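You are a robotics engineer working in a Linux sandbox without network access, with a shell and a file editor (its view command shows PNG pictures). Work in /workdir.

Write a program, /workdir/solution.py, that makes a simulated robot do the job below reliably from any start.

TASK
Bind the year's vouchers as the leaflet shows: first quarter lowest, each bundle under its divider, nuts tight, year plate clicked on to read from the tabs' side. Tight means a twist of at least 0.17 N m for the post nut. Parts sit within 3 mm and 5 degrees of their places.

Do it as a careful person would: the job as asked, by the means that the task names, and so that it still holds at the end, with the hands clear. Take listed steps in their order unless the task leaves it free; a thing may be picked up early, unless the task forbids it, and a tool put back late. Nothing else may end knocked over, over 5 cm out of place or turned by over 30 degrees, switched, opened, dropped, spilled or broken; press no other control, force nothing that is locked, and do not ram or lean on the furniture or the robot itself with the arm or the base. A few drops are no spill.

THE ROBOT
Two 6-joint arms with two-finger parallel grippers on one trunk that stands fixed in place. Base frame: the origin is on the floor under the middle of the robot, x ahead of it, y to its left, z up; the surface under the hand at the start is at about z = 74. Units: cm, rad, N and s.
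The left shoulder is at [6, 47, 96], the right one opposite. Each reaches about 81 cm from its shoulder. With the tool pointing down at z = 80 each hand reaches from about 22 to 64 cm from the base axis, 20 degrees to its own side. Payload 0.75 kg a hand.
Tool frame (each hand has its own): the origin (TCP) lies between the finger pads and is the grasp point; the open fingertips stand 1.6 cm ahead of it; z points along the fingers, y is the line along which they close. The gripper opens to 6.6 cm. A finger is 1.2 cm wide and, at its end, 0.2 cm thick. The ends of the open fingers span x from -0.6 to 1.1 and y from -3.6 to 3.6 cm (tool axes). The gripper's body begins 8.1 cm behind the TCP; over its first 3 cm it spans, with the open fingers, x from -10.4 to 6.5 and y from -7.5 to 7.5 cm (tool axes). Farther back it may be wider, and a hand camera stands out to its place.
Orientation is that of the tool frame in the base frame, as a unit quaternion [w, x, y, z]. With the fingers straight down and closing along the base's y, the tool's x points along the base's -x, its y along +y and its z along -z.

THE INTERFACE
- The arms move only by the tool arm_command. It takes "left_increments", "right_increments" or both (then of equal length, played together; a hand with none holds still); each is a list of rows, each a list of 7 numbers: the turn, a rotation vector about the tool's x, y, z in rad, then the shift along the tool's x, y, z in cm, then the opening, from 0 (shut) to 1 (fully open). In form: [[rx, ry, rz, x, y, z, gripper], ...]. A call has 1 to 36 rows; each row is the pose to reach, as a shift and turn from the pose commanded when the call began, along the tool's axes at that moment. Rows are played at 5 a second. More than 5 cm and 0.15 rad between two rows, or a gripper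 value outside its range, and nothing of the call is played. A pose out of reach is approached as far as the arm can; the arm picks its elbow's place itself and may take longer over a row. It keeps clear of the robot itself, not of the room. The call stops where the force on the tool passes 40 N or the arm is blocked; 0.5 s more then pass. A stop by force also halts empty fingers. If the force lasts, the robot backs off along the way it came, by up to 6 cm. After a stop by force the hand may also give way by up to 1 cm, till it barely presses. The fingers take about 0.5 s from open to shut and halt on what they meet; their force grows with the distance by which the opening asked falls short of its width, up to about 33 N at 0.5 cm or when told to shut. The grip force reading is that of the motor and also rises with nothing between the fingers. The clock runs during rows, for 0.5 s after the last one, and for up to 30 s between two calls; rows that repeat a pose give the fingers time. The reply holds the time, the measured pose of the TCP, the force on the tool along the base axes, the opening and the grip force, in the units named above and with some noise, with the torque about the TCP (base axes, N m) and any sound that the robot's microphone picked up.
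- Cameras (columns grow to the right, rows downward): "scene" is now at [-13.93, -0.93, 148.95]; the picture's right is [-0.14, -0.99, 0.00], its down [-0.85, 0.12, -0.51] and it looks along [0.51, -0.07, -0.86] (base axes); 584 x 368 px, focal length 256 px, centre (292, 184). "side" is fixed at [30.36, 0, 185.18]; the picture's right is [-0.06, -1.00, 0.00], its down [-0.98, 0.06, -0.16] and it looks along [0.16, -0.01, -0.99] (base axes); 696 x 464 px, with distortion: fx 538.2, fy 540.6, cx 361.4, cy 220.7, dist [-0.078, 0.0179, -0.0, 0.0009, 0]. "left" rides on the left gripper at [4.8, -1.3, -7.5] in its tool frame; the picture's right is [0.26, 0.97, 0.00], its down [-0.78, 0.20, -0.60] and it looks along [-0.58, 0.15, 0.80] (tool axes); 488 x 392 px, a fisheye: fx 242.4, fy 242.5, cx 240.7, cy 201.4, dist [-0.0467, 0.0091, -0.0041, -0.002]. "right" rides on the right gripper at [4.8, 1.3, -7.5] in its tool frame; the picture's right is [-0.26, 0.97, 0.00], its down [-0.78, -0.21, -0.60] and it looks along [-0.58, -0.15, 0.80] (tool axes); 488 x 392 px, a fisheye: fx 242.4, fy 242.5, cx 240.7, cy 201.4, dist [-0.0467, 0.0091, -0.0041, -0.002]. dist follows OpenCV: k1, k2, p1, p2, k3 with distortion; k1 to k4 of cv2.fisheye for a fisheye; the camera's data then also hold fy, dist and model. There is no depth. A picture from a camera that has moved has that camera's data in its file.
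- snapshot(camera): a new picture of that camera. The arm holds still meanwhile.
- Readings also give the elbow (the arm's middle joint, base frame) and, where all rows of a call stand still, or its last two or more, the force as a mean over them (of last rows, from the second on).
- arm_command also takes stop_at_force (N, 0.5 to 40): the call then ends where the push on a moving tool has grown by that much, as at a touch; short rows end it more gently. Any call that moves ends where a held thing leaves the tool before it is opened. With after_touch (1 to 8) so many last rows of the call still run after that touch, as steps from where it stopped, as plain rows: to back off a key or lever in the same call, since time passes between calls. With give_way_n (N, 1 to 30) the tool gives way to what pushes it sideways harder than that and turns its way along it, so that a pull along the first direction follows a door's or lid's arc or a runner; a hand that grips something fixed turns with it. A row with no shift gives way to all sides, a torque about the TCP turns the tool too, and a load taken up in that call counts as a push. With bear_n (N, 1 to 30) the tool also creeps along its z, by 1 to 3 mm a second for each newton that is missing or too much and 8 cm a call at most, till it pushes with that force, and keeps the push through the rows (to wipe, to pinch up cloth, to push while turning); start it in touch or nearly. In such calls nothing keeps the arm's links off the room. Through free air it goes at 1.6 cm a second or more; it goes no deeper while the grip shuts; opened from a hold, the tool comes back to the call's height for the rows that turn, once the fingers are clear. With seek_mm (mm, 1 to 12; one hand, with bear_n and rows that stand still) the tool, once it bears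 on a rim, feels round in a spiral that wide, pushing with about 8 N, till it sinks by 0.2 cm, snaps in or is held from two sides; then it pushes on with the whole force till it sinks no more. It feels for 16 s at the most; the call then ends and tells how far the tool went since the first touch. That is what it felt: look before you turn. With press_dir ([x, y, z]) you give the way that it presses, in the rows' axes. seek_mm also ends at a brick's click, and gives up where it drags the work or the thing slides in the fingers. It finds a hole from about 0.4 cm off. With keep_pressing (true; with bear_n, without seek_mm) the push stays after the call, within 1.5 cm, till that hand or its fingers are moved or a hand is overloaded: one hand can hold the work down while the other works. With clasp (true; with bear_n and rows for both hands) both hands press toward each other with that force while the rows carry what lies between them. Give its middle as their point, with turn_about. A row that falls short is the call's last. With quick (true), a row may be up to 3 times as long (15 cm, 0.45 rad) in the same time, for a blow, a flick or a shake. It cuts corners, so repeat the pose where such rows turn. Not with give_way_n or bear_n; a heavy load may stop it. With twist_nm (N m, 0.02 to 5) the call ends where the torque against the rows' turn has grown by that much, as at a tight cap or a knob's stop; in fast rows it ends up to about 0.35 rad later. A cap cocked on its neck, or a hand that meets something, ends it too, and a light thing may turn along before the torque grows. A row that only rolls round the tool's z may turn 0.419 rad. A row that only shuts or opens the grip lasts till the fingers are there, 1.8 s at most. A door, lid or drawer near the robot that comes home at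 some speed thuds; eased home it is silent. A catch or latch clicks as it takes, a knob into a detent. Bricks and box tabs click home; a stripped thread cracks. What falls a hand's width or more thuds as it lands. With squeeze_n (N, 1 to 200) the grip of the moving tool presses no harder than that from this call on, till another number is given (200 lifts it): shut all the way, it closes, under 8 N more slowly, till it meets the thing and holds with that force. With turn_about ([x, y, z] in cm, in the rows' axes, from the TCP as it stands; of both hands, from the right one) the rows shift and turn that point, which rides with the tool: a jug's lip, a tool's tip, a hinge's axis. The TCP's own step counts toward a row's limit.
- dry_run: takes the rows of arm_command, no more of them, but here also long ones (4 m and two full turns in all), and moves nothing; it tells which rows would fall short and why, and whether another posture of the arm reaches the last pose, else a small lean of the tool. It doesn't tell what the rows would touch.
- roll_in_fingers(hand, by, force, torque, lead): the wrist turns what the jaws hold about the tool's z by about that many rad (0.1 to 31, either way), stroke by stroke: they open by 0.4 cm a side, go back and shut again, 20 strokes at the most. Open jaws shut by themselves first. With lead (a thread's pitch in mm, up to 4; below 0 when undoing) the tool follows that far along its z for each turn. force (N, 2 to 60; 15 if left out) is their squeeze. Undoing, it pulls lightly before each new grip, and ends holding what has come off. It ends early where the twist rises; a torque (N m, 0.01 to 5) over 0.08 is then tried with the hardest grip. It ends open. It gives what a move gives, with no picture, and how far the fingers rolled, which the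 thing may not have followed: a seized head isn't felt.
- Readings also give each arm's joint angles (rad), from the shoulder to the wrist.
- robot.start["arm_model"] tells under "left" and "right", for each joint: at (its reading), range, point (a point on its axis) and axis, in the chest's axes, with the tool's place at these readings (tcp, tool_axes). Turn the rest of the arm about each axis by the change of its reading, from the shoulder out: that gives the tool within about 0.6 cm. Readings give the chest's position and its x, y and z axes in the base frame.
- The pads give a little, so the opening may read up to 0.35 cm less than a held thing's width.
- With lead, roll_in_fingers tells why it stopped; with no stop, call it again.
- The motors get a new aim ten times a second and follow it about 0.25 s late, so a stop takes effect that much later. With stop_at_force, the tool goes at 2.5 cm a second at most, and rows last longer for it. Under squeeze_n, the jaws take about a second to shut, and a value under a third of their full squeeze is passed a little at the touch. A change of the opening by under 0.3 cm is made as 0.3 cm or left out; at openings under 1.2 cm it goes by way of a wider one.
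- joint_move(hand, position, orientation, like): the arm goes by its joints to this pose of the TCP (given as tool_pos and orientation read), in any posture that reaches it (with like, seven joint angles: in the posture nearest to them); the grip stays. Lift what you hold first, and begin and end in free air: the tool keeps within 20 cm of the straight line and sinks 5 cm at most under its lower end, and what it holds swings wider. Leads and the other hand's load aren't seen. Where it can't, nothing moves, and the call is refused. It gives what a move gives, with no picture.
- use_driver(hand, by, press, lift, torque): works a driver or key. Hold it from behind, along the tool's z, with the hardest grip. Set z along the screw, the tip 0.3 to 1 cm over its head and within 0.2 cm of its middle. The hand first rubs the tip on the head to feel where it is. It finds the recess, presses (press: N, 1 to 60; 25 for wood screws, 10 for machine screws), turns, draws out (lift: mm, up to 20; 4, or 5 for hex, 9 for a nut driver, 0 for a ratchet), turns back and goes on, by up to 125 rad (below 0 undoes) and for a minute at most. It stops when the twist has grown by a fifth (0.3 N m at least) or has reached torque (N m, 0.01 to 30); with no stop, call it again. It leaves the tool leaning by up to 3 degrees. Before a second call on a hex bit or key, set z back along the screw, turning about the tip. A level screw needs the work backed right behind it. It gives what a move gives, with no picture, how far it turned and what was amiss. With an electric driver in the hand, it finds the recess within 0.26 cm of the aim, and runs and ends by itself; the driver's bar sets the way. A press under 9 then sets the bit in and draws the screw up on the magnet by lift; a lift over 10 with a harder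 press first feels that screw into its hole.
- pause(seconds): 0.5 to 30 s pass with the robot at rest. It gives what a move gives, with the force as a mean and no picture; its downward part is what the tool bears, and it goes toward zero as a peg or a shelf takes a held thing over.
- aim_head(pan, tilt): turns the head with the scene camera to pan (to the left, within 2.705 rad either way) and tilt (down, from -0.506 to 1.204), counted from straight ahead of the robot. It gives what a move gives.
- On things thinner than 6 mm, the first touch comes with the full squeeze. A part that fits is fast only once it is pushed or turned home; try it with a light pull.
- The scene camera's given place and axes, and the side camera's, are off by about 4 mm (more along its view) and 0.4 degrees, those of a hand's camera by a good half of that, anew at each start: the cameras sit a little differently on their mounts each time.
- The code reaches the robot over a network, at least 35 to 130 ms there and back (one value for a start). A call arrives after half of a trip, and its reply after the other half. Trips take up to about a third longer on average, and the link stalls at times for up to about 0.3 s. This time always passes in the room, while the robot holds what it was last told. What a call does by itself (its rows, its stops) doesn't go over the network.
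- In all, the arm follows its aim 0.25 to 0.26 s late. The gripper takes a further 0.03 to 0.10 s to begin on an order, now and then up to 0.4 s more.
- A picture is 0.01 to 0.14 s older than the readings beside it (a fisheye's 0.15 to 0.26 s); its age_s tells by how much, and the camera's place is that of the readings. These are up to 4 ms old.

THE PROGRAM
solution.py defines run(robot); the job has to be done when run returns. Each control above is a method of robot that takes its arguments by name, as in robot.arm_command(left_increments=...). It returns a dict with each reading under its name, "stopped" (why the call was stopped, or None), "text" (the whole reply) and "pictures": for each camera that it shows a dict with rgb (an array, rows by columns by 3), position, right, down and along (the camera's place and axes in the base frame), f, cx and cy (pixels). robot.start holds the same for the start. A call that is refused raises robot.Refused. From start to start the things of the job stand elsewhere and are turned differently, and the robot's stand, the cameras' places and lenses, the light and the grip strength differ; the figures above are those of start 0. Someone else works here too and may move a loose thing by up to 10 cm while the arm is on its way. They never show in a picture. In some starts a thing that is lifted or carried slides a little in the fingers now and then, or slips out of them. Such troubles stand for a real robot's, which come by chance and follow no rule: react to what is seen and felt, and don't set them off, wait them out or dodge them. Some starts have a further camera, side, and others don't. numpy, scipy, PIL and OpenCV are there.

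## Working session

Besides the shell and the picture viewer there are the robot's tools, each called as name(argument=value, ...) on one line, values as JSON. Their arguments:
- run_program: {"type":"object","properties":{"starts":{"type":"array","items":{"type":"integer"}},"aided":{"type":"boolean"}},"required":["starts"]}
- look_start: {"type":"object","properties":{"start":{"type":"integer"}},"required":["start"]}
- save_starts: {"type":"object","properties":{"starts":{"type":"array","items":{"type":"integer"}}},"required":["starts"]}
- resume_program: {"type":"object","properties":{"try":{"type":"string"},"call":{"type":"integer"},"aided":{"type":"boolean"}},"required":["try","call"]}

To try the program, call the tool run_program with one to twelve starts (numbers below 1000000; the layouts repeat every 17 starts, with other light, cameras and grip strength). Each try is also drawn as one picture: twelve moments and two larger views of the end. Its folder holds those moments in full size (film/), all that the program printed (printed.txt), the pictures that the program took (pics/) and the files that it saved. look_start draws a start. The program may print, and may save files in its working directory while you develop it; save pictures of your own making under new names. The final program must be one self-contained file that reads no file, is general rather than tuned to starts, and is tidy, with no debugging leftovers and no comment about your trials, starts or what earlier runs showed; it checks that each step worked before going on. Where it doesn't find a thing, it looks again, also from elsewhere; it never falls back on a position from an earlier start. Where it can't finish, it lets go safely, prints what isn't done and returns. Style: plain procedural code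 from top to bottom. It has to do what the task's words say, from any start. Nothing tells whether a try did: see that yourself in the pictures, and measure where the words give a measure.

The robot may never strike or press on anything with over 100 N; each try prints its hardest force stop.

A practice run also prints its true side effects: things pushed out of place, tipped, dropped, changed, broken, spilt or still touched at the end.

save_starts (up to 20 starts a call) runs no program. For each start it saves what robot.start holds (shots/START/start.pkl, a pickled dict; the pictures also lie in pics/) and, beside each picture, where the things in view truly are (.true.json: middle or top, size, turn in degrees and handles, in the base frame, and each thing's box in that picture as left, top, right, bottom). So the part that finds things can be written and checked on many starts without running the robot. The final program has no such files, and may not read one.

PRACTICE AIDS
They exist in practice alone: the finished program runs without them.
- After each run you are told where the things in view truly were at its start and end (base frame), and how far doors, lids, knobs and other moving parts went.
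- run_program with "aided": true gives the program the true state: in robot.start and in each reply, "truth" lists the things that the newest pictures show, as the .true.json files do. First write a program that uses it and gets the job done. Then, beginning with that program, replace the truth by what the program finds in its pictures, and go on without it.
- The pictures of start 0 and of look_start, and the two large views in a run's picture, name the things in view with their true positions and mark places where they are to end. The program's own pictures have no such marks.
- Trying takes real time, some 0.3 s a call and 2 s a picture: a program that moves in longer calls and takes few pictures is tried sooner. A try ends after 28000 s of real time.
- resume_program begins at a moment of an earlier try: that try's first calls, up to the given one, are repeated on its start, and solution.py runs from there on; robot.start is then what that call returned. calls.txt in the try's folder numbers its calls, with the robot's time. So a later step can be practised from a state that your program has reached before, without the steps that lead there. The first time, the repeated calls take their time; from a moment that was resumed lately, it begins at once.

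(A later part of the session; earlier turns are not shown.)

```bash
cd /workdir; cat src/30_see.py src/35_small.py
```

```text
# ---------------------------------------------------------------- pictures

def project(view, points):
    """The pixels at which the fisheye shows these points of its own frame."""
    picture = view["picture"]
    radius = np.hypot(points[..., 0], points[..., 1]) + 1e-9
    angle = np.arctan2(radius, points[..., 2])
    scale = angle * np.polyval([*picture["dist"][3::-1], 1], angle * angle) / radius
    return np.stack([picture["f"] * points[..., 0] * scale + picture["cx"],
                     picture["fy"] * points[..., 1] * scale + picture["cy"]], -1)


def sample(image, pixels):
    pixels = np.clip(pixels, -5, 2000).astype(np.float32)
    return cv2.remap(image, pixels[..., 0], pixels[..., 1], cv2.INTER_LINEAR)


def camera_pose(view):
    return true_pose(view["hand"], view["joints"]) @ ARM[view["hand"]]["mount"]


def plan_view(view, plane, half, scale):
    """The pixels that show a square grid on a plane given in the base frame, with the grid's steps."""
    steps = np.arange(-round(half * scale), round(half * scale) + 1) / scale
    x, y = np.meshgrid(steps, steps)
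    return project(view, apply(inv(camera_pose(view)) @ plane, np.stack([x, y, 0 * x], -1))), steps


def hull_mask(view, pose, corners):
    """The pixels that a convex body covers; the pose is in the camera's frame."""
    corners = apply(pose, corners)
    shares = np.linspace(0, 1, 9)[:, None, None, None]
    pixels = project(view, (corners[:, None] * shares + corners[None] * (1 - shares)).reshape(-1, 3))
    mask = np.zeros(view["picture"]["rgb"].shape[:2], np.uint8)
    return cv2.fillConvexPoly(mask, cv2.convexHull(np.round(pixels).astype(np.int32)), 1)


def hide(view, mask):
    view["open"] = view["open"] * (1 - cv2.dilate(mask, np.ones((5, 5), np.uint8)))


def field_of_view(hand, picture):
    """What the hand's camera sees past its fingers just now."""
    arm = ARM[hand]
    rows, columns = np.indices(picture["rgb"].shape[:2])
    inside = np.hypot(columns - picture["cx"], rows - picture["cy"]) < 247
    view = {"hand": hand, "picture": picture, "joints": arm["joints"].copy(), "gap": arm["gap"],
            "rgb": picture["rgb"].astype(np.float32), "open": inside.astype(np.float32)}
    sections = ((0, 0.25), (1.5, 0.9), (2.9, 1.5), (3.0, 2.3), (4.7, 3.0), (6.5, 3.6), (8, 3.6), (10, 3.6))
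    for side in (1, -1):
        for piece in zip(sections, sections[1:]):
            corners = [(x, side * (arm["gap"] / 2 + y), -back) for back, thick in piece for y in (0.085 * back, thick)
                       for x in (TIP_FAR - 0.36 * back, TIP_NEAR + 0.22 * back)]
            hide(view, hull_mask(view, inv(arm["mount"]), corners))
    return view


def look(hand):
    """Takes a picture with this hand's camera and sorts its pixels by colour."""
    arm = ARM[hand]
    view = field_of_view(hand, ROBOT.snapshot(camera=hand)["pictures"][hand])
    logs = np.log(cv2.GaussianBlur(view["rgb"], (0, 0), 0.7) + 8)
    tones = np.dstack([logs.mean(2), logs[..., 0] - logs[..., 1], logs[..., 2] - logs[..., 1]])
    if len(arm["table colours"]) < 7:
        pixels, _ = plan_view(view, levelled(true_pose(hand), TABLE), 16, 1)
        seen = sample(tones, pixels)[sample(view["open"], pixels) > 0.9]
        arm["table colours"].append(np.median(seen, 0))
    view["tones"] = tones - np.median(arm["table colours"], 0)
    bare = ((norm(view["tones"][..., 1:], axis=2) < 0.06) * view["open"])[::4, ::4]
    shadow = cv2.GaussianBlur(bare * view["tones"][::4, ::4, 0], (0, 0), 9) / (cv2.GaussianBlur(bare, (0, 0), 9) + 0.03)
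    view["tones"][..., 0] -= cv2.resize(shadow, view["open"].shape[::-1])
    scaled = view["tones"] / np.float32([0.25, 0.09, 0.09])
    centres = (np.array(list(PALETTE.values())) / [0.25, 0.09, 0.09]).astype(np.float32)
    odds = scaled @ centres.T - (centres ** 2).sum(1) / 2
    odds = np.exp(odds - odds.max(2, keepdims=True))
    view["shades"] = {name: np.ascontiguousarray(share) for name, share in zip(PALETTE, np.moveaxis(odds / odds.sum(2, keepdims=True), 2, 0))}
    light, red, blue = np.moveaxis(view["tones"], 2, 0)
    view["shades"]["dark"] = cv2.morphologyEx(view["shades"]["maroon"] + view["shades"]["black"], cv2.MORPH_CLOSE, np.ones((9, 9)))
    view["shades"]["finger"] = np.clip(-light - 0.1, 0, 0.8)
    view["shades"]["metal"] = np.clip(np.min([(blue - red - 0.03) / 0.07, (light + 0.7) / 0.2, (0.3 - np.abs(blue)) / 0.05,
                                              (0.16 - np.abs(red)) / 0.05], 0), 0, 1)
    view["shades"]["grey"] = np.maximum(view["shades"]["black"], view["shades"]["metal"] * (light < -0.15))
    return view


# ---------------------------------------------------------------- outlines
# An outline is an array of edge points: place (3), direction (3), outward direction (3), the depth of the
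# side face below it, and the colour inside.

def edge(start, end, outward, shade, depth=0.0, step=0.25):
    start, end = np.array(start, float), np.array(end, float)
    length = norm(end - start)
    along = (end - start) / length
    return np.array([[*(start + along * distance), *along, *outward, depth, SHADES.index(shade)]
                     for distance in np.linspace(0.2, length - 0.2, max(int(length / step), 3))])


def rectangle(x0, x1, y0, y1, shade, depth=0.0, z=0.0, sides="SNWE"):
    ends = {"S": ((x0, y0, z), (x1, y0, z), (0, -1, 0)), "N": ((x0, y1, z), (x1, y1, z), (0, 1, 0)),
            "W": ((x0, y0, z), (x0, y1, z), (-1, 0, 0)), "E": ((x1, y0, z), (x1, y1, z), (1, 0, 0))}
    return np.vstack([edge(*ends[side], shade, depth) for side in sides])


def circle(x, y, z, radius, shade, outward=1, depth=0.0, count=16):
    angles = np.arange(count) * 2 * np.pi / count
    return np.array([[x + radius * c, y + radius * s, z, -s, c, 0, outward * c, outward * s, 0, depth, SHADES.index(shade)]
                     for c, s in zip(np.cos(angles), np.sin(angles))])


def shade_of(name):
    return "white" if "bundle" in name else {"back": "grey", "cover": "maroon", "bar": "metal"}.get(name, name.split()[0])


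def holes_of(name):
    """Where a part has its holes; for the plate, the ends of its socket."""
    if name in NUTS or name == "plate":
        return [(0.0, 0.0)] if name in NUTS else [(-1.0, 0.0), (1.0, 0.0)]
    return [(x, 0.0 if name == "bar" else y) for x, y in POSTS]


def outline(name):
    length, width, thick = SIZE[name]
    x, y, shade, colour = length / 2, width / 2, shade_of(name), name.split()[0]
    holes = [] if name == "back" or "bar" in STACK else holes_of(name)
    parts = [circle(*hole, 0, HOLE_RADIUS, shade, -1, thick * ("divider" in name or name == "bar")) for hole in holes]
    if "bundle" in name:
        parts += [rectangle(-4.3, x, -y, y, shade, thick, sides="SNE"), rectangle(-6.57, -4.32, -y, y, colour, sides="WE"),
                  rectangle(-6.57, -4.32, -y, y, colour, thick, sides="SN")]
    elif "divider" in name:
        body, tab = rectangle(-x, x, -y, y, shade, thick), TAB_X[colour]
        parts += [body[(body[:, 7] > -0.5) | (np.abs(body[:, 0] - tab) > 1.8)],
                  rectangle(tab - 1.5, tab + 1.5, -3.95, -y, shade, thick, sides="S")]
    else:
        parts.append(rectangle(-x, x, -y, y, "dark" if name == "cover" else shade, thick * (name != "bar")))
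    return np.vstack(parts)


def post_outline(post, eye, low):
    """A post's tip, and its flanks from this height up, as seen from a point in the back's frame."""
    parts = [circle(*post, POST_HEIGHT, TIP_RADIUS, "metal", count=20)]
    across, slant = np.cross((0, 0, 1), eye - (*post, 0)), norm(eye[:2] - post) / (eye[2] - POST_HEIGHT)
    for outward in (across / norm(across), -across / norm(across)) if slant > 0.15 else ():
        flank = np.array([*post, 0]) + POST_RADIUS * outward
        neck = flank + (0, 0, POST_HEIGHT - 1.2)
        parts.append(edge(neck, neck + (0, 0, 1.2) - (POST_RADIUS - TIP_RADIUS) * outward, outward, "metal", step=0.15))
        if low < POST_HEIGHT - 2:
            parts.append(edge(flank + (0, 0, low), neck, outward, "metal", step=0.25))
    return np.vstack(parts)


def finger_outline(gap):
    parts = []
    for side in (1, -1):
        far, near = np.array([TIP_FAR, side * gap / 2, 0]), np.array([TIP_NEAR, side * gap / 2, 0])
        back = near + (0, side * 0.231, 0)
        parts += [edge(far, far + 2.6 * np.array([-0.353, side * 0.095, -1]), (-1, -side, 0), "finger", step=0.15),
                  edge(far, near, (0, -side, 0), "finger", step=0.12),
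                  edge(back, back + 1.6 * np.array([0.21, side * 0.405, -1]), (1, 0, 0), "finger", step=0.1)]
    return np.vstack(parts)


def probe(view, pixels, normal, shades, reach):
    """Looks across edge points for the edge: by colour when far off, by contrast when near.

    Returns how far out it lies and how strong it is; the strength is negative where the view is blocked.
    """
    offsets = np.arange(-reach - 2, reach + 2.01, 0.25)
    probes = pixels[:, None] + normal[:, None] * offsets[:, None]
    if reach >= 3:
        share = np.zeros(probes.shape[:2], np.float32)
        for shade in np.unique(shades):
            share[shades == shade] = sample(view["shades"][SHADES[int(shade)]], probes[shades == shade])
        strength = -gaussian_filter1d(share, 4, axis=1, order=1) / 0.02
    else:
        colour = sum(sample(view["rgb"], probes + shift * normal[:, None, ::-1] * [-1, 1]) for shift in (-1, 0, 1)) / 3
        strength = norm(gaussian_filter1d(colour, 2.5, axis=1, order=1), axis=2)
    each = np.arange(len(pixels))
    peak = np.argmax((strength * np.exp(-(offsets / reach / 2) ** 2))[:, 8:-8], 1) + 8
    for _ in range(2):
        peak += (strength[each, peak + 1] > strength[each, peak]) * 1 - (strength[each, peak - 1] > strength[each, peak])
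    a, b, c = (strength[each, peak + shift] for shift in (-1, 0, 1))
    miss = offsets[peak] + 0.25 * np.clip((a - c) / np.minimum(a - 2 * b + c, -1e-9) / 2, -1, 1)
    return miss, np.where(sample(view["open"], probes).min(1) > 0.5, np.abs(b) * (b >= np.maximum(a, c)) * (b > 0), -1)


def traced(view, pose, edges):
    """The outline's pixels, and the direction straight out from each."""
    pixels = project(view, apply(pose, edges[:, :3]))
    along, outward = (project(view, apply(pose, edges[:, :3] + 0.01 * edges[:, i:i + 3])) - pixels for i in (3, 6))
    normal = along[:, ::-1] * [-1, 1]
    return pixels, normal * (np.sign((outward * normal).sum(1)) / norm(normal, axis=1))[:, None]


def find_edges(view, pose, edges, reach):
    """Pairs outline points with edges in the picture. Where a side face shows, its top or its foot will do."""
    tops, shades = edges[:, :3], edges[:, 10]
    pixels, normal = traced(view, pose, edges)
    feet = tops - np.outer(edges[:, 9], (0, 0, 1))
    face = ((project(view, apply(pose, feet)) - pixels) * normal).sum(1)
    blurred = (edges[:, 9] > 0.8) & (face > 0.4) & (face <= 3)
    points = np.where(((face > 0) & ~blurred)[:, None], feet, tops)
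    miss, strength = probe(view, project(view, apply(pose, points)), normal, shades, reach)
    strength[blurred & (reach < 2)] = -1
    if face.max() > 3:
        top_miss, top_strength = probe(view, pixels, normal, shades, reach)
        on_top = (face > 3) & (top_strength > strength)
        if reach >= 3:
            same = np.abs(top_miss - miss - face) < 1.5
            on_top = np.where(same, (face > 3) & (np.abs(top_miss) < np.abs(miss)), on_top)
        points[on_top], miss[on_top], strength[on_top] = tops[on_top], top_miss[on_top], top_strength[on_top]
    found = strength > 1
    return points[found], project(view, apply(pose, points[found])), normal[found], miss[found], (strength >= 0).sum()


def fit(view, pose, edges, reaches, slack):
    """Moves a pose, given in the camera's frame, till the outline lies on the picture's edges.

    The slack tells how far it may be off, in its own axes. Returns the pose, its weight matrix, the share
    of the outline that is in view, and the share of that which was found.
    """
    first, hold = pose, np.diag(0.25 / np.array(slack) ** 2)
    for reach in reaches:
        points, pixels, normal, miss, usable = find_edges(view, pose, edges, reach)
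        if len(miss) < 8:
            return {"pose": first, "weight": np.zeros((6, 6)), "seen": 0.0, "found": 0.0}
        slopes = np.stack([((project(view, apply(pose @ from_vector(1e-4 * unit), points)) - pixels) * normal).sum(1)
                           for unit in np.eye(6)], 1) * 1e4
        step, drift, pull = np.zeros(6), to_vector(inv(first) @ pose), hold * max(reach / 1.5, 1) ** 2
        for _ in range(6):
            trust = 1 / (1 + ((miss - slopes @ step) / max(0.3, reach / 4)) ** 2)
            weight = slopes.T @ (slopes * trust[:, None])
            step = np.linalg.solve(weight + pull, slopes.T @ (trust * miss) - pull @ drift)
        pose = pose @ from_vector(step)
    return {"pose": pose, "weight": 4 * weight, "seen": usable / len(edges),
            "found": (np.abs(miss - slopes @ step) < 0.8).sum() / usable}


def find_mount(views):
    """Finds how the camera truly sits on the hand, from the fingers in its pictures."""
    arm, fits = ARM[views[0]["hand"]], []
    for view in views:
        whole = dict(view, open=np.ones_like(view["open"]))
        fits.append(fit(whole, inv(CAMERA_MOUNT[view["hand"]]), finger_outline(view["gap"]),
                        (16, 10, 6, 4, 3, 1.5, 1.5), (0.004, 0.004, 0.004, 1, 1, 1)))
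    steps = [to_vector(CAMERA_MOUNT[views[0]["hand"]] @ one["pose"]) for one in fits if one["found"] > 0.75]
    if steps:
        arm["mount"] = inv(from_vector(np.median(steps, 0))) @ CAMERA_MOUNT[views[0]["hand"]]


# ---------------------------------------------------------------- finding the flat parts

def patches(name):
    """Where a part shows its colours and where it doesn't, as weighted rectangles."""
    x, y = SIZE[name][0] / 2, SIZE[name][1] / 2
    shade, colour = shade_of(name), name.split()[0]
    if "bundle" in name:
        return [(-4.3, x, -y, y, shade, 0.7), (-6.6, -4.3, -y, y, colour, 0.7), (-x - 1.5, x + 1.5, -y - 1.5, y + 1.5, shade, -0.4),
                (-x - 1.5, x + 1.5, -y - 1.5, y + 1.5, colour, -0.6)]
    body = [(-x, x, -y, y, shade, 1.4), (-x - 1.2, x + 1.2, -y - 1.2, y + 1.2, shade, -0.75)]
    return body + ([(TAB_X[colour] - 1.5, TAB_X[colour] + 1.5, -3.9, -y, shade, 0.15)] if "divider" in name else [])


def rough_places(view, names, centre, half, yaws):
    """For each part, the two best matches of its colours around this point, with their scores."""
    scale, rim = 3, 9
    pixels, steps = plan_view(view, flat(*centre), half + rim, scale)
    x, y = np.meshgrid(steps + centre[0], steps + centre[1])
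    on_table = sample(view["open"], pixels) * (x > 19) * (x < 86)
    plans = {shade: sample(view["shades"][shade], pixels) * on_table.astype(np.float32)
             for shade in {patch[4] for name in names for patch in patches(name)}}
    size, count, middle = len(steps), len(steps) - 2 * rim * scale, (len(steps) - 1) / 2
< truncated lines 273-325 >
...nd np.isfinite(votes).all() else None


def hole_depth(view, pose, radius):
    """How much darker or redder a spot is than the ring round it; the pose is in the camera's frame."""
    spot, ring = (sample(view["tones"], project(view, apply(pose, circle(0, 0, 0, r, "metal")[None, :, :3])))[0] for r in (0.18, radius))
    change = np.median(ring, 0) - spot.mean(0)
    return change[0] + change[2] - change[1]


def fit_part(view, name, guess, either_way=False, slack=LOOSE):
    """Fits a flat part from a guess in the camera's frame. Returns the sighting, or None if it isn't there."""
    edges, fits = outline(name), []
    for roll, stiff in ((0, LEVEL), (0, slack), (0.08, LEVEL[:5] + (5,)), (-0.08, LEVEL[:5] + (5,)))[:1 if slack == LEVEL else 4]:
        pose = fit(view, guess @ frame(turn(0, roll)), edges, (10, 6, 4, 3, 2.5), stiff)["pose"]
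        pose = right_way_round(view, name, pose) if either_way else pose
        if pose is not None:
            fits.append(fit(view, pose, edges, (4, 3, 2.5, 1.5, 1.25)[2 * (stiff == LEVEL and not fits):], slack))
            if fits[-1]["found"] > 0.9 or fits[-1]["seen"] < 0.3:
                break
    best = max(fits, key=lambda one: one["found"], default=None)
    if best is None or best["seen"] < 0.45 or best["found"] < (0.62 if name == "bar" and slack != LEVEL else 0.72):
        return None
    if any(share_of(view, best["pose"], bounds, shade) < 0.4 for *bounds, shade, weight in patches(name) if weight > 0.5):
        return None
    return dict(best, hand=view["hand"], joints=view["joints"], name=name)


def seen_pose(sighting):
    return camera_pose(sighting) @ sighting["pose"]


def resting_height(name):
    """How high a part's top lies at the start."""
    return (TABLE if "bundle" in name or name in ("back", "plate", *NUTS) else REST) + SIZE[name][2]


def search(view, tops, centre, half):
    """Sightings of those flat parts that the picture shows; for each, the height of its top is given."""
    camera, plane, sightings = camera_pose(view), np.mean(list(tops.values())), {}
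    for name, matches in rough_places(view, list(tops), (*centre, plane), half, np.radians(np.arange(0, 360, 10))).items():
        for score, guess in matches:
            eye = camera[:3, 3]
            guess[:3, 3] = eye + (guess[:3, 3] - eye) * (eye[2] - tops[name]) / (eye[2] - plane)
            sighting = score > 0.3 and fit_part(view, name, inv(camera) @ guess, True, LEVEL if name == "bar" else LOOSE)
            if not sighting or tilt_of(seen_pose(sighting)) > 0.3 or abs(seen_pose(sighting)[2, 3] - plane) > 4:
                continue
            if name != "bar" or max(hole_depth(view, sighting["pose"] @ flat(x, y), 0.65) for x, y in holes_of(name)) > 0.3:
                sightings[name] = sighting
                break
    return sightings


def find_posts(view, guess, posts, low):
    """The back's pose from these posts, which show from this height up, if they are within 6 mm of the guess."""
    pose, steps = inv(camera_pose(view)) @ guess, np.linspace(-0.6, 0.6, 41)
    smooth = cv2.GaussianBlur(view["rgb"], (0, 0), 0.6)
    slopes = [cv2.Scharr(smooth, cv2.CV_32F, *order) / 32 for order in ((1, 0), (0, 1))]
    outlines, scores = [post_outline(post, inv(pose)[:3, 3], low) for post in posts], []
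    for edges in outlines:
        normal = traced(view, pose, edges)[1]
        shifts = np.array([(x, y, 0) for x in steps for y in steps])
        pixels = project(view, apply(pose, edges[:, :3] + shifts[:, None]))
        shown = sample(view["open"], pixels)
        if shown[len(shifts) // 2, :20].mean() < 0.7:
            return None
        across, along = (norm(sample(slopes[0], pixels) * way[:, :1] + sample(slopes[1], pixels) * way[:, 1:], axis=2)
                         for way in (normal, normal[:, ::-1] * [-1, 1]))
        clarity = np.maximum(across - along, 0)
        scores.append(((clarity / (clarity + 6) * shown).sum(1) / np.maximum(shown.sum(1), 0.7 * len(edges))).reshape(41, 41))
    scores = [cv2.dilate(score, np.ones((3, 1))) / 2 + score / 2 - 0.1 * (steps[:, None] ** 2 + steps ** 2) for score in scores]
    both = scores[0][:, :, None] + scores[-1][:, None] - 0.3 * (steps[:, None] - steps) ** 2
    i, first, second = np.unravel_index(np.argmax(both), both.shape)
    change = flat(steps[i], POSTS[0][1] + (steps[first] + steps[second]) / 2, 0, (steps[second] - steps[first]) / 7) @ flat(y=-POSTS[0][1])
    result = fit(view, pose @ change, np.vstack(outlines), (1.25, 1.25), (0.001, 0.001, 0.01 if len(posts) > 1 else 0.001, 0.05, 0.05, 0.05))
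    DBG[:] = [both.max() / 2, min(scores[0][i, first], scores[-1][i, second]), result["found"], result["seen"]]
    return levelled(camera_pose(view) @ result["pose"]) if min(scores[0][i, first], scores[-1][i, second]) > 0.3 else None


def find_stud(view, guess):
    """The cover's pose from its stud, a grey block on the red, if that is within 3 cm of the guess."""
    camera, top, scale = camera_pose(view), guess @ flat(0, STUD_Y, STUD_HEIGHT), 20
    eye, matches = apply(inv(top), camera[:3, 3]), []
    corners = np.array([(x, y) for x in (-STUD[0], STUD[0]) for y in (-STUD[1], STUD[1])])
    corners = np.vstack([corners, eye[:2] + (corners - eye[:2]) * eye[2] / (eye[2] + STUD_HEIGHT)])
    hull = cv2.convexHull(np.round(16 * scale * (corners + (1.9, 1.1))).astype(np.int32))
    pattern = cv2.fillConvexPoly(np.zeros((45, 77), np.uint8), hull, 255, cv2.LINE_AA, 4).astype(np.float32)
    for yaw in np.arange(-0.24, 0.25, 0.04):
        pixels, steps = plan_view(view, top @ flat(yaw=yaw), 5.5, scale)
        grey = -np.clip(sample(view["tones"][..., 1], pixels), 0.05, 0.3)
        _, best, _, (j, i) = cv2.minMaxLoc(cv2.matchTemplate(grey, pattern, cv2.TM_CCOEFF_NORMED))
        matches.append((best - 0.2 * abs(yaw), top @ flat(yaw=yaw) @ flat(steps[j + 38], steps[i + 22])))
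    score, top = max(matches, key=lambda match: match[0])
    edges = np.vstack([rectangle(-STUD[0], STUD[0], -STUD[1], STUD[1], "metal", STUD_HEIGHT)] * 3)
    result = fit(view, inv(camera) @ top, edges, (2, 1.5, 1.25), (0.001, 0.001, 0.02, 0.1, 0.1, 0.005))
    DBG[:] = [score, result["found"], result["seen"], *(10 * to_vector(inv(top) @ camera @ result["pose"])[3:5])]
    if score < 0.7 or result["found"] < 0.4 or result["seen"] < 0.6:
        return None
    return levelled(camera @ result["pose"] @ flat(0, -STUD_Y, -STUD_HEIGHT))


# ---------------------------------------------------------------- calibration

def calibrate(rounds=2):
    """Adjusts each arm's joint offsets and footing, and the marks, till all sightings agree."""
    size = 24 + 4 * len(MARKS)
    leeway = [0.02, 0.015, 0.015, 0.05, 0.04, 0.06, 0.008, 0.008, 1e-4, 0.4, 0.4, 0.5] * 2
    for mark in MARKS:
        leeway += [3, 30, 30, mark["height leeway"]]
    hold = 1 / np.array(leeway) ** 2
    for left in range(rounds - 1, -1, -1):
        state = np.r_[ARM["left"]["errors"], ARM["right"]["errors"],
                      np.ravel([[0, 0, 0, mark["pose"][2, 3] - mark["height"]] for mark in MARKS])]
        normal, gradient = np.diag(hold), hold * state
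        for index, mark in enumerate(MARKS):
            place = mark["pose"][:3, 3]
            for sighting in mark["sightings"]:
                hand = sighting["hand"]
                tips, pivots, axes = chain(hand, sighting["joints"] + ARM[hand]["errors"][:6])
                miss = to_vector(inv(mark["pose"]) @ base_error(hand) @ tips @ ARM[hand]["mount"] @ sighting["pose"])
                axes, pivots = np.vstack([axes, np.eye(3)]), np.vstack([pivots, [SHOULDER[hand]] * 3])
                slopes = np.vstack([np.c_[axes, np.cross(axes, place - pivots)], np.eye(6)[3:]]).T
                slopes = np.c_[np.kron(np.eye(2), mark["pose"][:3, :3].T) @ slopes, -np.eye(6)[:, 2:]]
                weight = sighting["certainty"] / (1 + miss @ sighting["certainty"] @ miss / (12 * 4 ** max(left - 1, 0)))
                slots = np.r_[12 * HANDS.index(hand) + np.arange(12), 24 + 4 * index + np.arange(4)]
                normal[np.ix_(slots, slots)] += slopes.T @ weight @ slopes
                gradient[slots] += slopes.T @ weight @ miss
        step = -np.linalg.solve(normal, gradient)
        for index, hand in enumerate(HANDS):
            ARM[hand]["errors"] = ARM[hand]["errors"] + step[12 * index:12 * index + 12]
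        for mark, (yaw, x, y, z) in zip(MARKS, step[24:size].reshape(-1, 4)):
            mark["pose"] = mark["pose"] @ flat(x, y, z, yaw)


def add_sighting(sighting, tolerance=0.25, height=None):
    """Files a sighting of a level part under its mark, or under a new one if the part has moved."""
    pose = seen_pose(sighting)
    floor = np.diag([0.006 if "divider" in sighting["name"] else 0.003, 0.002, 0.001, 0.02, 0.02, 0.03]) ** 2
    sighting["certainty"] = inv(inv(sighting["weight"] + 1e-3 * np.eye(6)) + floor)
    marks = [mark for mark in MARKS if mark["name"] == sighting["name"] and mark["current"]]
    if not marks or apart(marks[0]["pose"], levelled(pose))[0] > tolerance or apart(marks[0]["pose"], levelled(pose))[1] > tolerance / 8:
        forget_mark(sighting["name"])
        marks = [{"name": sighting["name"], "pose": levelled(pose, height), "sightings": [], "current": True,
                  "height": height or pose[2, 3], "height leeway": 0.05 if height else 1.0}]
        MARKS.append(marks[0])
    marks[0]["sightings"].append(sighting)


def forget_mark(name):
    for mark in MARKS:
        mark["current"] &= mark["name"] != name


# ---------------------------------------------------------------- finding the nuts and the plate

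def lettering(scale, blur):
    """The plate's face at so many pixels to the cm, rows along y, with the places of its pixels."""
    face = np.ones((171, 401), np.float32)
    for digit, x in YEAR:
        cv2.polylines(face, [np.round((np.array(DIGITS[digit]) + (x + 2, 0.85)) * 100).astype(np.int32)], False, 0, 19)
    x, y = np.meshgrid(np.arange(-int(2 * scale), int(2 * scale) + 1) / scale, np.arange(-int(0.8 * scale), int(0.8 * scale) + 1) / scale)
    return sample(cv2.GaussianBlur(face, (0, 0), 100 * blur), np.dstack([x + 2, y + 0.85]) * 100), np.dstack([x, y, 0 * x])


def fit_plate(view, pose, slack=LEVEL):
    """Lays the lettering on the picture; poses are in the camera's frame. Returns the pose and the likeness."""
    grey, pixel = cv2.GaussianBlur(view["rgb"].mean(2), (0, 0), 0.5), norm(pose[:3, 3]) / view["picture"]["f"]
    face, points = lettering(14, np.hypot(0.03, pixel))
    x, y = np.meshgrid(*(np.arange(-(size // 2) - 12, size // 2 + 13) / 14 for size in face.shape[::-1]))
    score = cv2.matchTemplate(sample(grey, project(view, apply(pose, np.dstack([x, y, 0 * x])))), face, cv2.TM_CCOEFF_NORMED)
    pose = first = pose @ flat(*(np.array(cv2.minMaxLoc(score)[3]) - 12) / 14)
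    hold, likeness = np.diag(0.25 / np.array(slack) ** 2), 0.0
    for _ in range(10):
        shown = sample(view["open"], project(view, apply(pose, points))) > 0.9
        if shown.mean() < 0.3:
            return first, 0.0
        values, *moved = (sample(grey, project(view, apply(pose @ from_vector(step), points)))[shown]
                          for step in np.vstack([np.zeros(6), np.diag([0.03] * 3 + [0.05] * 3), -np.diag([0.03] * 3 + [0.05] * 3)]))
        slopes = (np.array(moved[:6]) - moved[6:]).T / ([0.06] * 3 + [0.1] * 3) * face[shown].std() / (values.std() + 1)
        terms = np.c_[slopes, values, np.ones(shown.sum()), points[shown][:, 0] * values]
        normal, drift = terms.T @ terms, np.r_[hold @ to_vector(inv(first) @ pose), 0, 0, 0]
        normal[:6, :6] += hold
        step = np.linalg.lstsq(normal, terms.T @ face[shown] - drift, rcond=None)[0]
        pose, likeness = pose @ from_vector(np.clip(step[:6], -0.15, 0.15)), np.corrcoef(values, face[shown])[0, 1]
    return pose, likeness


def find_plate(view, centre, half, z):
    """The plate's pose near this point and height, or None."""
    scale, camera = 7, camera_pose(view)
    pixels, steps = plan_view(view, flat(*centre, z), half + 2.5, scale)
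    grey = sample(cv2.GaussianBlur(view["rgb"].mean(2), (0, 0), 0.6), pixels)
    plain = (norm(view["tones"][..., 1:], axis=2) < 0.11) * view["open"]
    plain = cv2.blur(sample(plain.astype(np.float32), pixels), (13, 13))
    face, matches, middle = lettering(scale, 0.11)[0], [], (len(steps) - 1) / 2
    for yaw in np.radians(np.arange(0, 360, 9)):
        spin = cv2.getRotationMatrix2D((middle, middle), np.degrees(yaw), 1)
        score = cv2.matchTemplate(cv2.warpAffine(grey, spin, grey.shape), face, cv2.TM_CCOEFF_NORMED)
        i0, j0 = face.shape[0] // 2, face.shape[1] // 2
        _, best, _, (j, i) = cv2.minMaxLoc(score * (cv2.warpAffine(plain, spin, grey.shape)[i0:-i0, j0:-j0] > 0.4))
        matches.append((best, flat(*centre, z, yaw) @ flat(steps[j + j0], steps[i + i0])))
    slack = LEVEL if z < REST else (0.03, 0.03, 2, 10, 10, 0.4)
    fits = [fit_plate(view, inv(camera) @ guess, slack) for score, guess in sorted(matches, key=lambda match: -match[0])[:5] if score > 0.4]
    pose, likeness = max(fits, key=lambda one: one[1], default=(None, 0))
    return levelled(camera @ pose) if likeness > 0.8 else None


def fit_nut(view, pose, slack=LEVEL):
    """Fits a nut's rim and hole; poses are in the camera's frame."""
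    edges = np.vstack([circle(0, 0, 0, 1.22, "metal", count=32), circle(0, 0, 0, 0.36, "metal", -1)])
    result = fit(view, pose, edges, (2.9, 2.5, 2, 1.5, 1.25), (slack[0], slack[1], 0.001, *slack[3:]))
    return dict(result, found=result["found"] * (result["seen"] > 0.3))


def find_nuts(view, centre, half, z):
    """The poses of the nuts that lie free near this point and height."""
    scale, camera = 7, camera_pose(view)
    pixels, steps = plan_view(view, flat(*centre, z), half + 2.5, scale)
    light, red, blue = np.moveaxis(sample(view["tones"], pixels), 2, 0)
    radii = np.hypot(*np.mgrid[-17:18, -17:18]) / scale

    def mean(image, inner, outer):
        ring = ((radii >= inner) & (radii < outer)).astype(np.float32)
        return cv2.filter2D(image.astype(np.float32), -1, ring / ring.sum())

    hole = mean(light, 0.55, 1.1) - mean(light, 0, 0.3)
    sheen = mean(blue - red, 0.45, 1.1) - mean(blue - red, 1.5, 2.4)
    free = (mean(np.hypot(red, blue) < 0.1, 1.5, 2.4) > 0.55 - (z > REST + 2)) * (mean(np.hypot(red, blue) < 0.3, 0.5, 1.1) > 0.9)
    score = np.minimum(hole / 0.12, sheen / 0.03) * free * (mean(sample(view["open"], pixels), 0, 1.3) > 0.9)
    score, nuts = score * (hole > 0) * np.clip(hole, 0, 1) ** 0.5 * (score > 1), []
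    for _ in range(3):
        _, best, _, (j, i) = cv2.minMaxLoc(score)
        nut = best > 0 and fit_nut(view, inv(camera) @ flat(centre[0] + steps[j], centre[1] + steps[i], z))
        if nut and nut["found"] > 0.5 and hole_depth(view, nut["pose"], 0.85) > 0.2:
            nuts.append(levelled(camera @ nut["pose"]))
        cv2.circle(score, (j, i), 2 * scale, 0, -1)
    return nuts
```

```bash
cd /workdir; sed -n 268,330p src/30_see.py; cat src/40_survey.py
```

```text
    x, y = np.meshgrid(steps + centre[0], steps + centre[1])
    on_table = sample(view["open"], pixels) * (x > 19) * (x < 86)
    plans = {shade: sample(view["shades"][shade], pixels) * on_table.astype(np.float32)
             for shade in {patch[4] for name in names for patch in patches(name)}}
    size, count, middle = len(steps), len(steps) - 2 * rim * scale, (len(steps) - 1) / 2
    matches = {name: [] for name in names}
    for yaw in yaws:
        spin = cv2.getRotationMatrix2D((middle, middle), np.degrees(yaw), 1)
        sums = {shade: cv2.integral(cv2.warpAffine(plan, spin, (size, size)), sdepth=cv2.CV_32F) for shade, plan in plans.items()}
        for name in names:
            score = 0
            for *bounds, shade, weight in patches(name):
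                j0, j1, i0, i1 = (int((bound + rim) * scale + 1) for bound in bounds)
                total = sums[shade][i1:i1 + count] - sums[shade][i0:i0 + count]
                score = score + (total[:, j1:j1 + count] - total[:, j0:j0 + count]) * (weight / (i1 - i0) / (j1 - j0))
            _, best, _, (j, i) = cv2.minMaxLoc(score)
            matches[name].append((best, flat(*centre, yaw) @ flat(steps[j + rim * scale], steps[i + rim * scale])))
    for name in names:
        ranked = sorted(matches[name], key=lambda match: -match[0])
        matches[name] = ranked[:1] + [match for match in ranked if apart(match[1], ranked[0][1])[0] > 4][:1]
    return matches


def share_of(view, pose, bounds, shade, z=0.0):
    """How much of this rectangle has the colour, as far as it is in view; the pose is in the camera's frame."""
    x, y = np.meshgrid(np.linspace(*bounds[:2], 14)[1:-1], np.linspace(*bounds[2:], 10)[1:-1])
    pixels = project(view, apply(pose, np.stack([x, y, 0 * x + z], -1)))
    shown = sample(view["open"], pixels)
    return (sample(view["shades"][shade], pixels) * shown).sum() / max(shown.sum(), 12)


def post_contrast(view, pose, low=0.5):
    """How much the posts stand out from what is behind them; the pose is in the camera's frame."""
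    contrasts = []
    for post in POSTS:
        across = np.cross((0, 0, 1), inv(pose)[:3, 3] - (*post, 0))
        points = np.array([[(*post, z) + shift * across / norm(across) for shift in (-0.6, 0, 0.6)]
                           for z in np.linspace(low, POST_HEIGHT - 0.2, 30)])
        pixels = project(view, apply(pose, points))
        shown, colours = sample(view["open"], pixels).min(1) > 0.5, sample(view["rgb"], pixels)
        contrasts.append(np.median(norm(colours[:, ::2] - colours[:, 1:2], axis=2).min(1)[shown]) if shown.sum() > 9 else np.nan)
    return np.mean(contrasts)


def right_way_round(view, name, pose):
    """Tells a part's sides apart by its posts, stud or tab. None if the picture can't."""
    ways = [pose, pose @ flat(yaw=np.pi)]
    if name in STACK or name == "back" and name in PLACE:
        votes = [2 * np.cos(yaw_of(inv(PLACE["back"]) @ camera_pose(view) @ way)) for way in ways]
    elif name == "back":
        votes = [post_contrast(view, way) / 6 for way in ways]
    elif name == "cover":
        votes = [2 - 2 * share_of(view, way, (-0.9, 0.9, STUD_Y - 0.3, STUD_Y + 0.3), "maroon", 0.5) for way in ways]
    elif "divider" in name:
        votes = [2 * share_of(view, way, patches(name)[2][:4], shade_of(name)) for way in ways]
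    else:
        return pose
    return ways[int(np.argmax(votes))] if max(votes) > 1 and max(votes) > 2 * min(votes) and np.isfinite(votes).all() else None


def hole_depth(view, pose, radius):
    """How much darker or redder a spot is than the ring round it; the pose is in the camera's frame."""
    spot, ring = (sample(view["tones"], project(view, apply(pose, circle(0, 0, 0, r, "metal")[None, :, :3])))[0] for r in (0.18, radius))

# ---------------------------------------------------------------- keeping track of the parts

def seat(name):
    """Where a part belongs, in the back's frame."""
    if name in NUTS:
        return flat(*POSTS[NUTS.index(name)], seat("bar")[2, 3] + SIZE[name][2])
    if name == "plate":
        return flat(0, STUD_Y, seat("cover")[2, 3] + SIZE[name][2])
    layers = LAYERS[:LAYERS.index(name) + 1] if name in LAYERS else []
    return flat(0, POSTS[0][1] * (name == "bar"), sum(SIZE[layer][2] for layer in layers))


def stack_height():
    return sum(SIZE[name][2] for name in STACK if name in LAYERS)


def corners_of(name, margin=0.0):
    length, width, thick = SIZE[name]
    low = -3.95 if "divider" in name else -width / 2
    return np.array([(x, y, z) for x in (-length / 2 - margin, length / 2 + margin) for y in (low - margin, width / 2 + margin)
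                     for z in (0, -thick)])


def covers(name, point, margin):
    corners, local = corners_of(name, margin), apply(inv(PLACE[name]), point)
    return (corners.min(0)[:2] < local[:2]).all() and (local[:2] < corners.max(0)[:2]).all()


def on_binder(name):
    """Whether a nut or the plate was last seen on its peg."""
    offset = (PLACE[name] - PLACE["back"] @ seat(name))[:3, 3] if name in PLACE else np.ones(3)
    return norm(offset[:2]) < 0.4 and abs(offset[2]) < (1.2 if name in NUTS else 0.42)


def loose_nuts(view, centre, half):
    """The nuts that the picture shows on the table or the cover, without the holes and letters of other parts."""
    others = [name for name in PLACE if name not in NUTS and name not in STACK]
    nuts = [pose for pose in find_nuts(view, centre, half, TABLE + 1.3) if not any(covers(name, pose[:3, 3], 0.2) for name in others)]
    if "cover" in STACK:
        cover = PLACE["back"] @ seat("cover")
        nuts += [pose for pose in find_nuts(view, cover[:2, 3], 7, cover[2, 3] + 1.3) if covers("back", pose[:3, 3], 0)
                 and norm(apply(inv(cover), pose[:3, 3])[:2] - POSTS, axis=1).min() > 1.2]
    return nuts


def middle_of(view):
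    camera = camera_pose(view)
    return camera[:2, 3] + 12 * camera[:2, 2]


def lookout(hand, radius, bearing, z, twist, lean):
    bearing, twist = -SIDE[hand] * bearing, -SIDE[hand] * twist
    place = SHOULDER[hand] + radius * turn(2, bearing)[:, 0]
    return flat(place[0], place[1], z) @ pointing_down(bearing + twist, lean)


def use(hand):
    """Gets the other hand out of the way."""
    park(HANDS[1 - HANDS.index(hand)])


def find_leaflet(picture):
    """The middle of the foot of the white board that stands behind the work."""
    x, y = np.meshgrid(np.arange(58, 98, 0.5), np.arange(-58, 58, 0.5), indexing="ij")
    rays = (np.dstack([x, y, 0 * x + TABLE]) - picture["position"]) @ np.transpose([picture[axis] for axis in ("right", "down", "along")])
    logs = np.log(8 + sample(picture["rgb"].astype(np.float32), rays[..., :2] / rays[..., 2:] * picture["f"] + (picture["cx"], picture["cy"])))
    blue, light = logs[..., 2] - logs[..., 0], logs.mean(2)
    white = np.clip((blue - np.median(blue[:20])) / 0.15, 0, 1) * (light > np.median(light[:20]) - 0.4)
    pattern = np.full((20, int(2 * LEAFLET_WIDTH) + 16), -0.7, np.float32)
    pattern[8:, 8:-8] = 1
    _, _, _, (j, i) = cv2.minMaxLoc(cv2.matchTemplate(white, pattern, cv2.TM_CCORR))
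    return x[i + 8, 0], y[0, j + pattern.shape[1] // 2]


def survey():
    """Looks over the table with the head and each hand, calibrates the arms and notes where things are."""
    for hand in HANDS:
        park(hand)
    ROBOT.aim_head(pan=0.0, tilt=0.8)
    LEAFLET[:] = find_leaflet(ROBOT.snapshot(camera="scene")["pictures"]["scene"])
    nuts, tops = [], {name: resting_height(name) for name in ["back"] + LAYERS[:-1]}
    for hand in HANDS:
        views = []
        for spot in LOOKOUTS:
            use(hand)
            travel(hand, lookout(hand, *spot))
            views.append(look(hand))
        find_mount(views)
        for view in views:
            for name, sighting in search(view, tops, middle_of(view), 22).items():
                add_sighting(sighting, 6, tops[name])
            calibrate(4)
        calibrate(6)
        for mark in sorted(MARKS, key=lambda mark: len(mark["sightings"])):
            PLACE[mark["name"]] = mark["pose"]
        for view in views:
            for name in {"bar", "plate"} - set(PLACE):
                if (pose := sight(view, name, middle_of(view), 20)) is not None:
                    PLACE[name] = pose
        nuts += [pose for view in views for pose in loose_nuts(view, middle_of(view), 18)]
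    for name in NUTS:
        nuts = [pose for pose in nuts if not any(covers(other, pose[:3, 3], 0.5) for other in PLACE)]
        if nuts:
            PLACE[name] = max(nuts, key=lambda pose: sum(apart(pose, other)[0] < 1.5 for other in nuts))
    for name in set(tops) - set(PLACE):
        locate(name)
    RESTS.extend(at_height(PLACE[name], REST) for name in tops if PLACE[name][2, 3] - SIZE[name][2] > REST - 0.4)


def sight_flat(view, name, guess, centre, half):
    """A flat part's pose, at the guess or else around the centre. None if the picture doesn't show it."""
    camera, slack = camera_pose(view), LEVEL if name == "bar" else LOOSE
    sighting = fit_part(view, name, inv(camera) @ guess, name != "bar", slack)
    for top in (guess[2, 3], TABLE + SIZE[name][2])[:1 + (name == "bar")]:
        sighting = sighting or search(view, {name: top}, centre, half).get(name)
    if sighting is None:
        return None
    pose = seen_pose(sighting)
    if tilt_of(pose) > 0.04:
        level = fit_part(view, name, inv(camera) @ levelled(pose, guess[2, 3]), slack=LEVEL[:5] + (0.3,))
        return levelled(seen_pose(level)) if level and level["found"] > sighting["found"] - (0.3 if name == "back" else 0.08) else pose
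    if name != "bar" and sighting["found"] > 0.85:
        add_sighting(sighting)
        calibrate()
    return levelled(seen_pose(sighting))


def sight(view, name, centre=None, half=14):
    """Where the picture shows a resting part, at its last place or around the centre. None if it doesn't."""
    last = PLACE[name] if name in PLACE else flat(*centre, resting_height(name))
    centre = last[:2, 3] if centre is None else centre
    if name == "plate":
        pose = find_plate(view, centre, half, resting_height(name))
        if pose is None and "cover" in STACK:
            pose = find_plate(view, PLACE["back"][:2, 3], 7, (PLACE["back"] @ seat(name))[2, 3] + 0.25)
        return pose
    if name in NUTS:
        twins = [PLACE[other] for other in NUTS if other != name and other in PLACE and other not in STACK]
        nuts = [pose for pose in loose_nuts(view, centre, half) if all(norm((pose - twin)[:2, 3]) > 1.5 for twin in twins)]
        return min(nuts, key=lambda pose: apart(pose, last)[0], default=None)
    if name == "back" and STACK:
        top = [layer for layer in STACK if layer in LAYERS[:-1]][-1]
        pose = sight_flat(view, top, last @ seat(top), centre, half)
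        return None if pose is None else levelled(pose @ inv(seat(top)), last[2, 3])
    return sight_flat(view, name, last, centre, half)


def overlook(hand, point, z):
    """A pose from which the hand's camera looks down on this point."""
    bearing = np.arctan2(*(point - SHOULDER[hand][:2])[::-1])
    return within_reach(hand, flat(*point, z, bearing) @ flat(x=-1.5) @ pointing_down())


def locate(name, hint=None):
    """Looks for a part: first where it was last, then over the whole table, nearest places first."""
    hint = (PLACE[name] if name in PLACE else PLACE.get(hint, flat(50)))[:2, 3]
    points = [np.array([x, y]) for x in (29, 46, 63) for y in range(-56, 57, 14)]
    for point in [hint] + sorted(points, key=lambda point: norm(point - hint)):
        hand = "left" if point[1] > 0 else "right"
        use(hand)
        rise(hand)
        set_grip(hand, FULL_OPENING)
        travel(hand, overlook(hand, point, 88))
        view = look(hand)
        if (pose := sight(view, name, middle_of(view), 18)) is not None:
            PLACE[name] = pose
            return
    raise Trouble(f"the {name} is nowhere to be seen")
```

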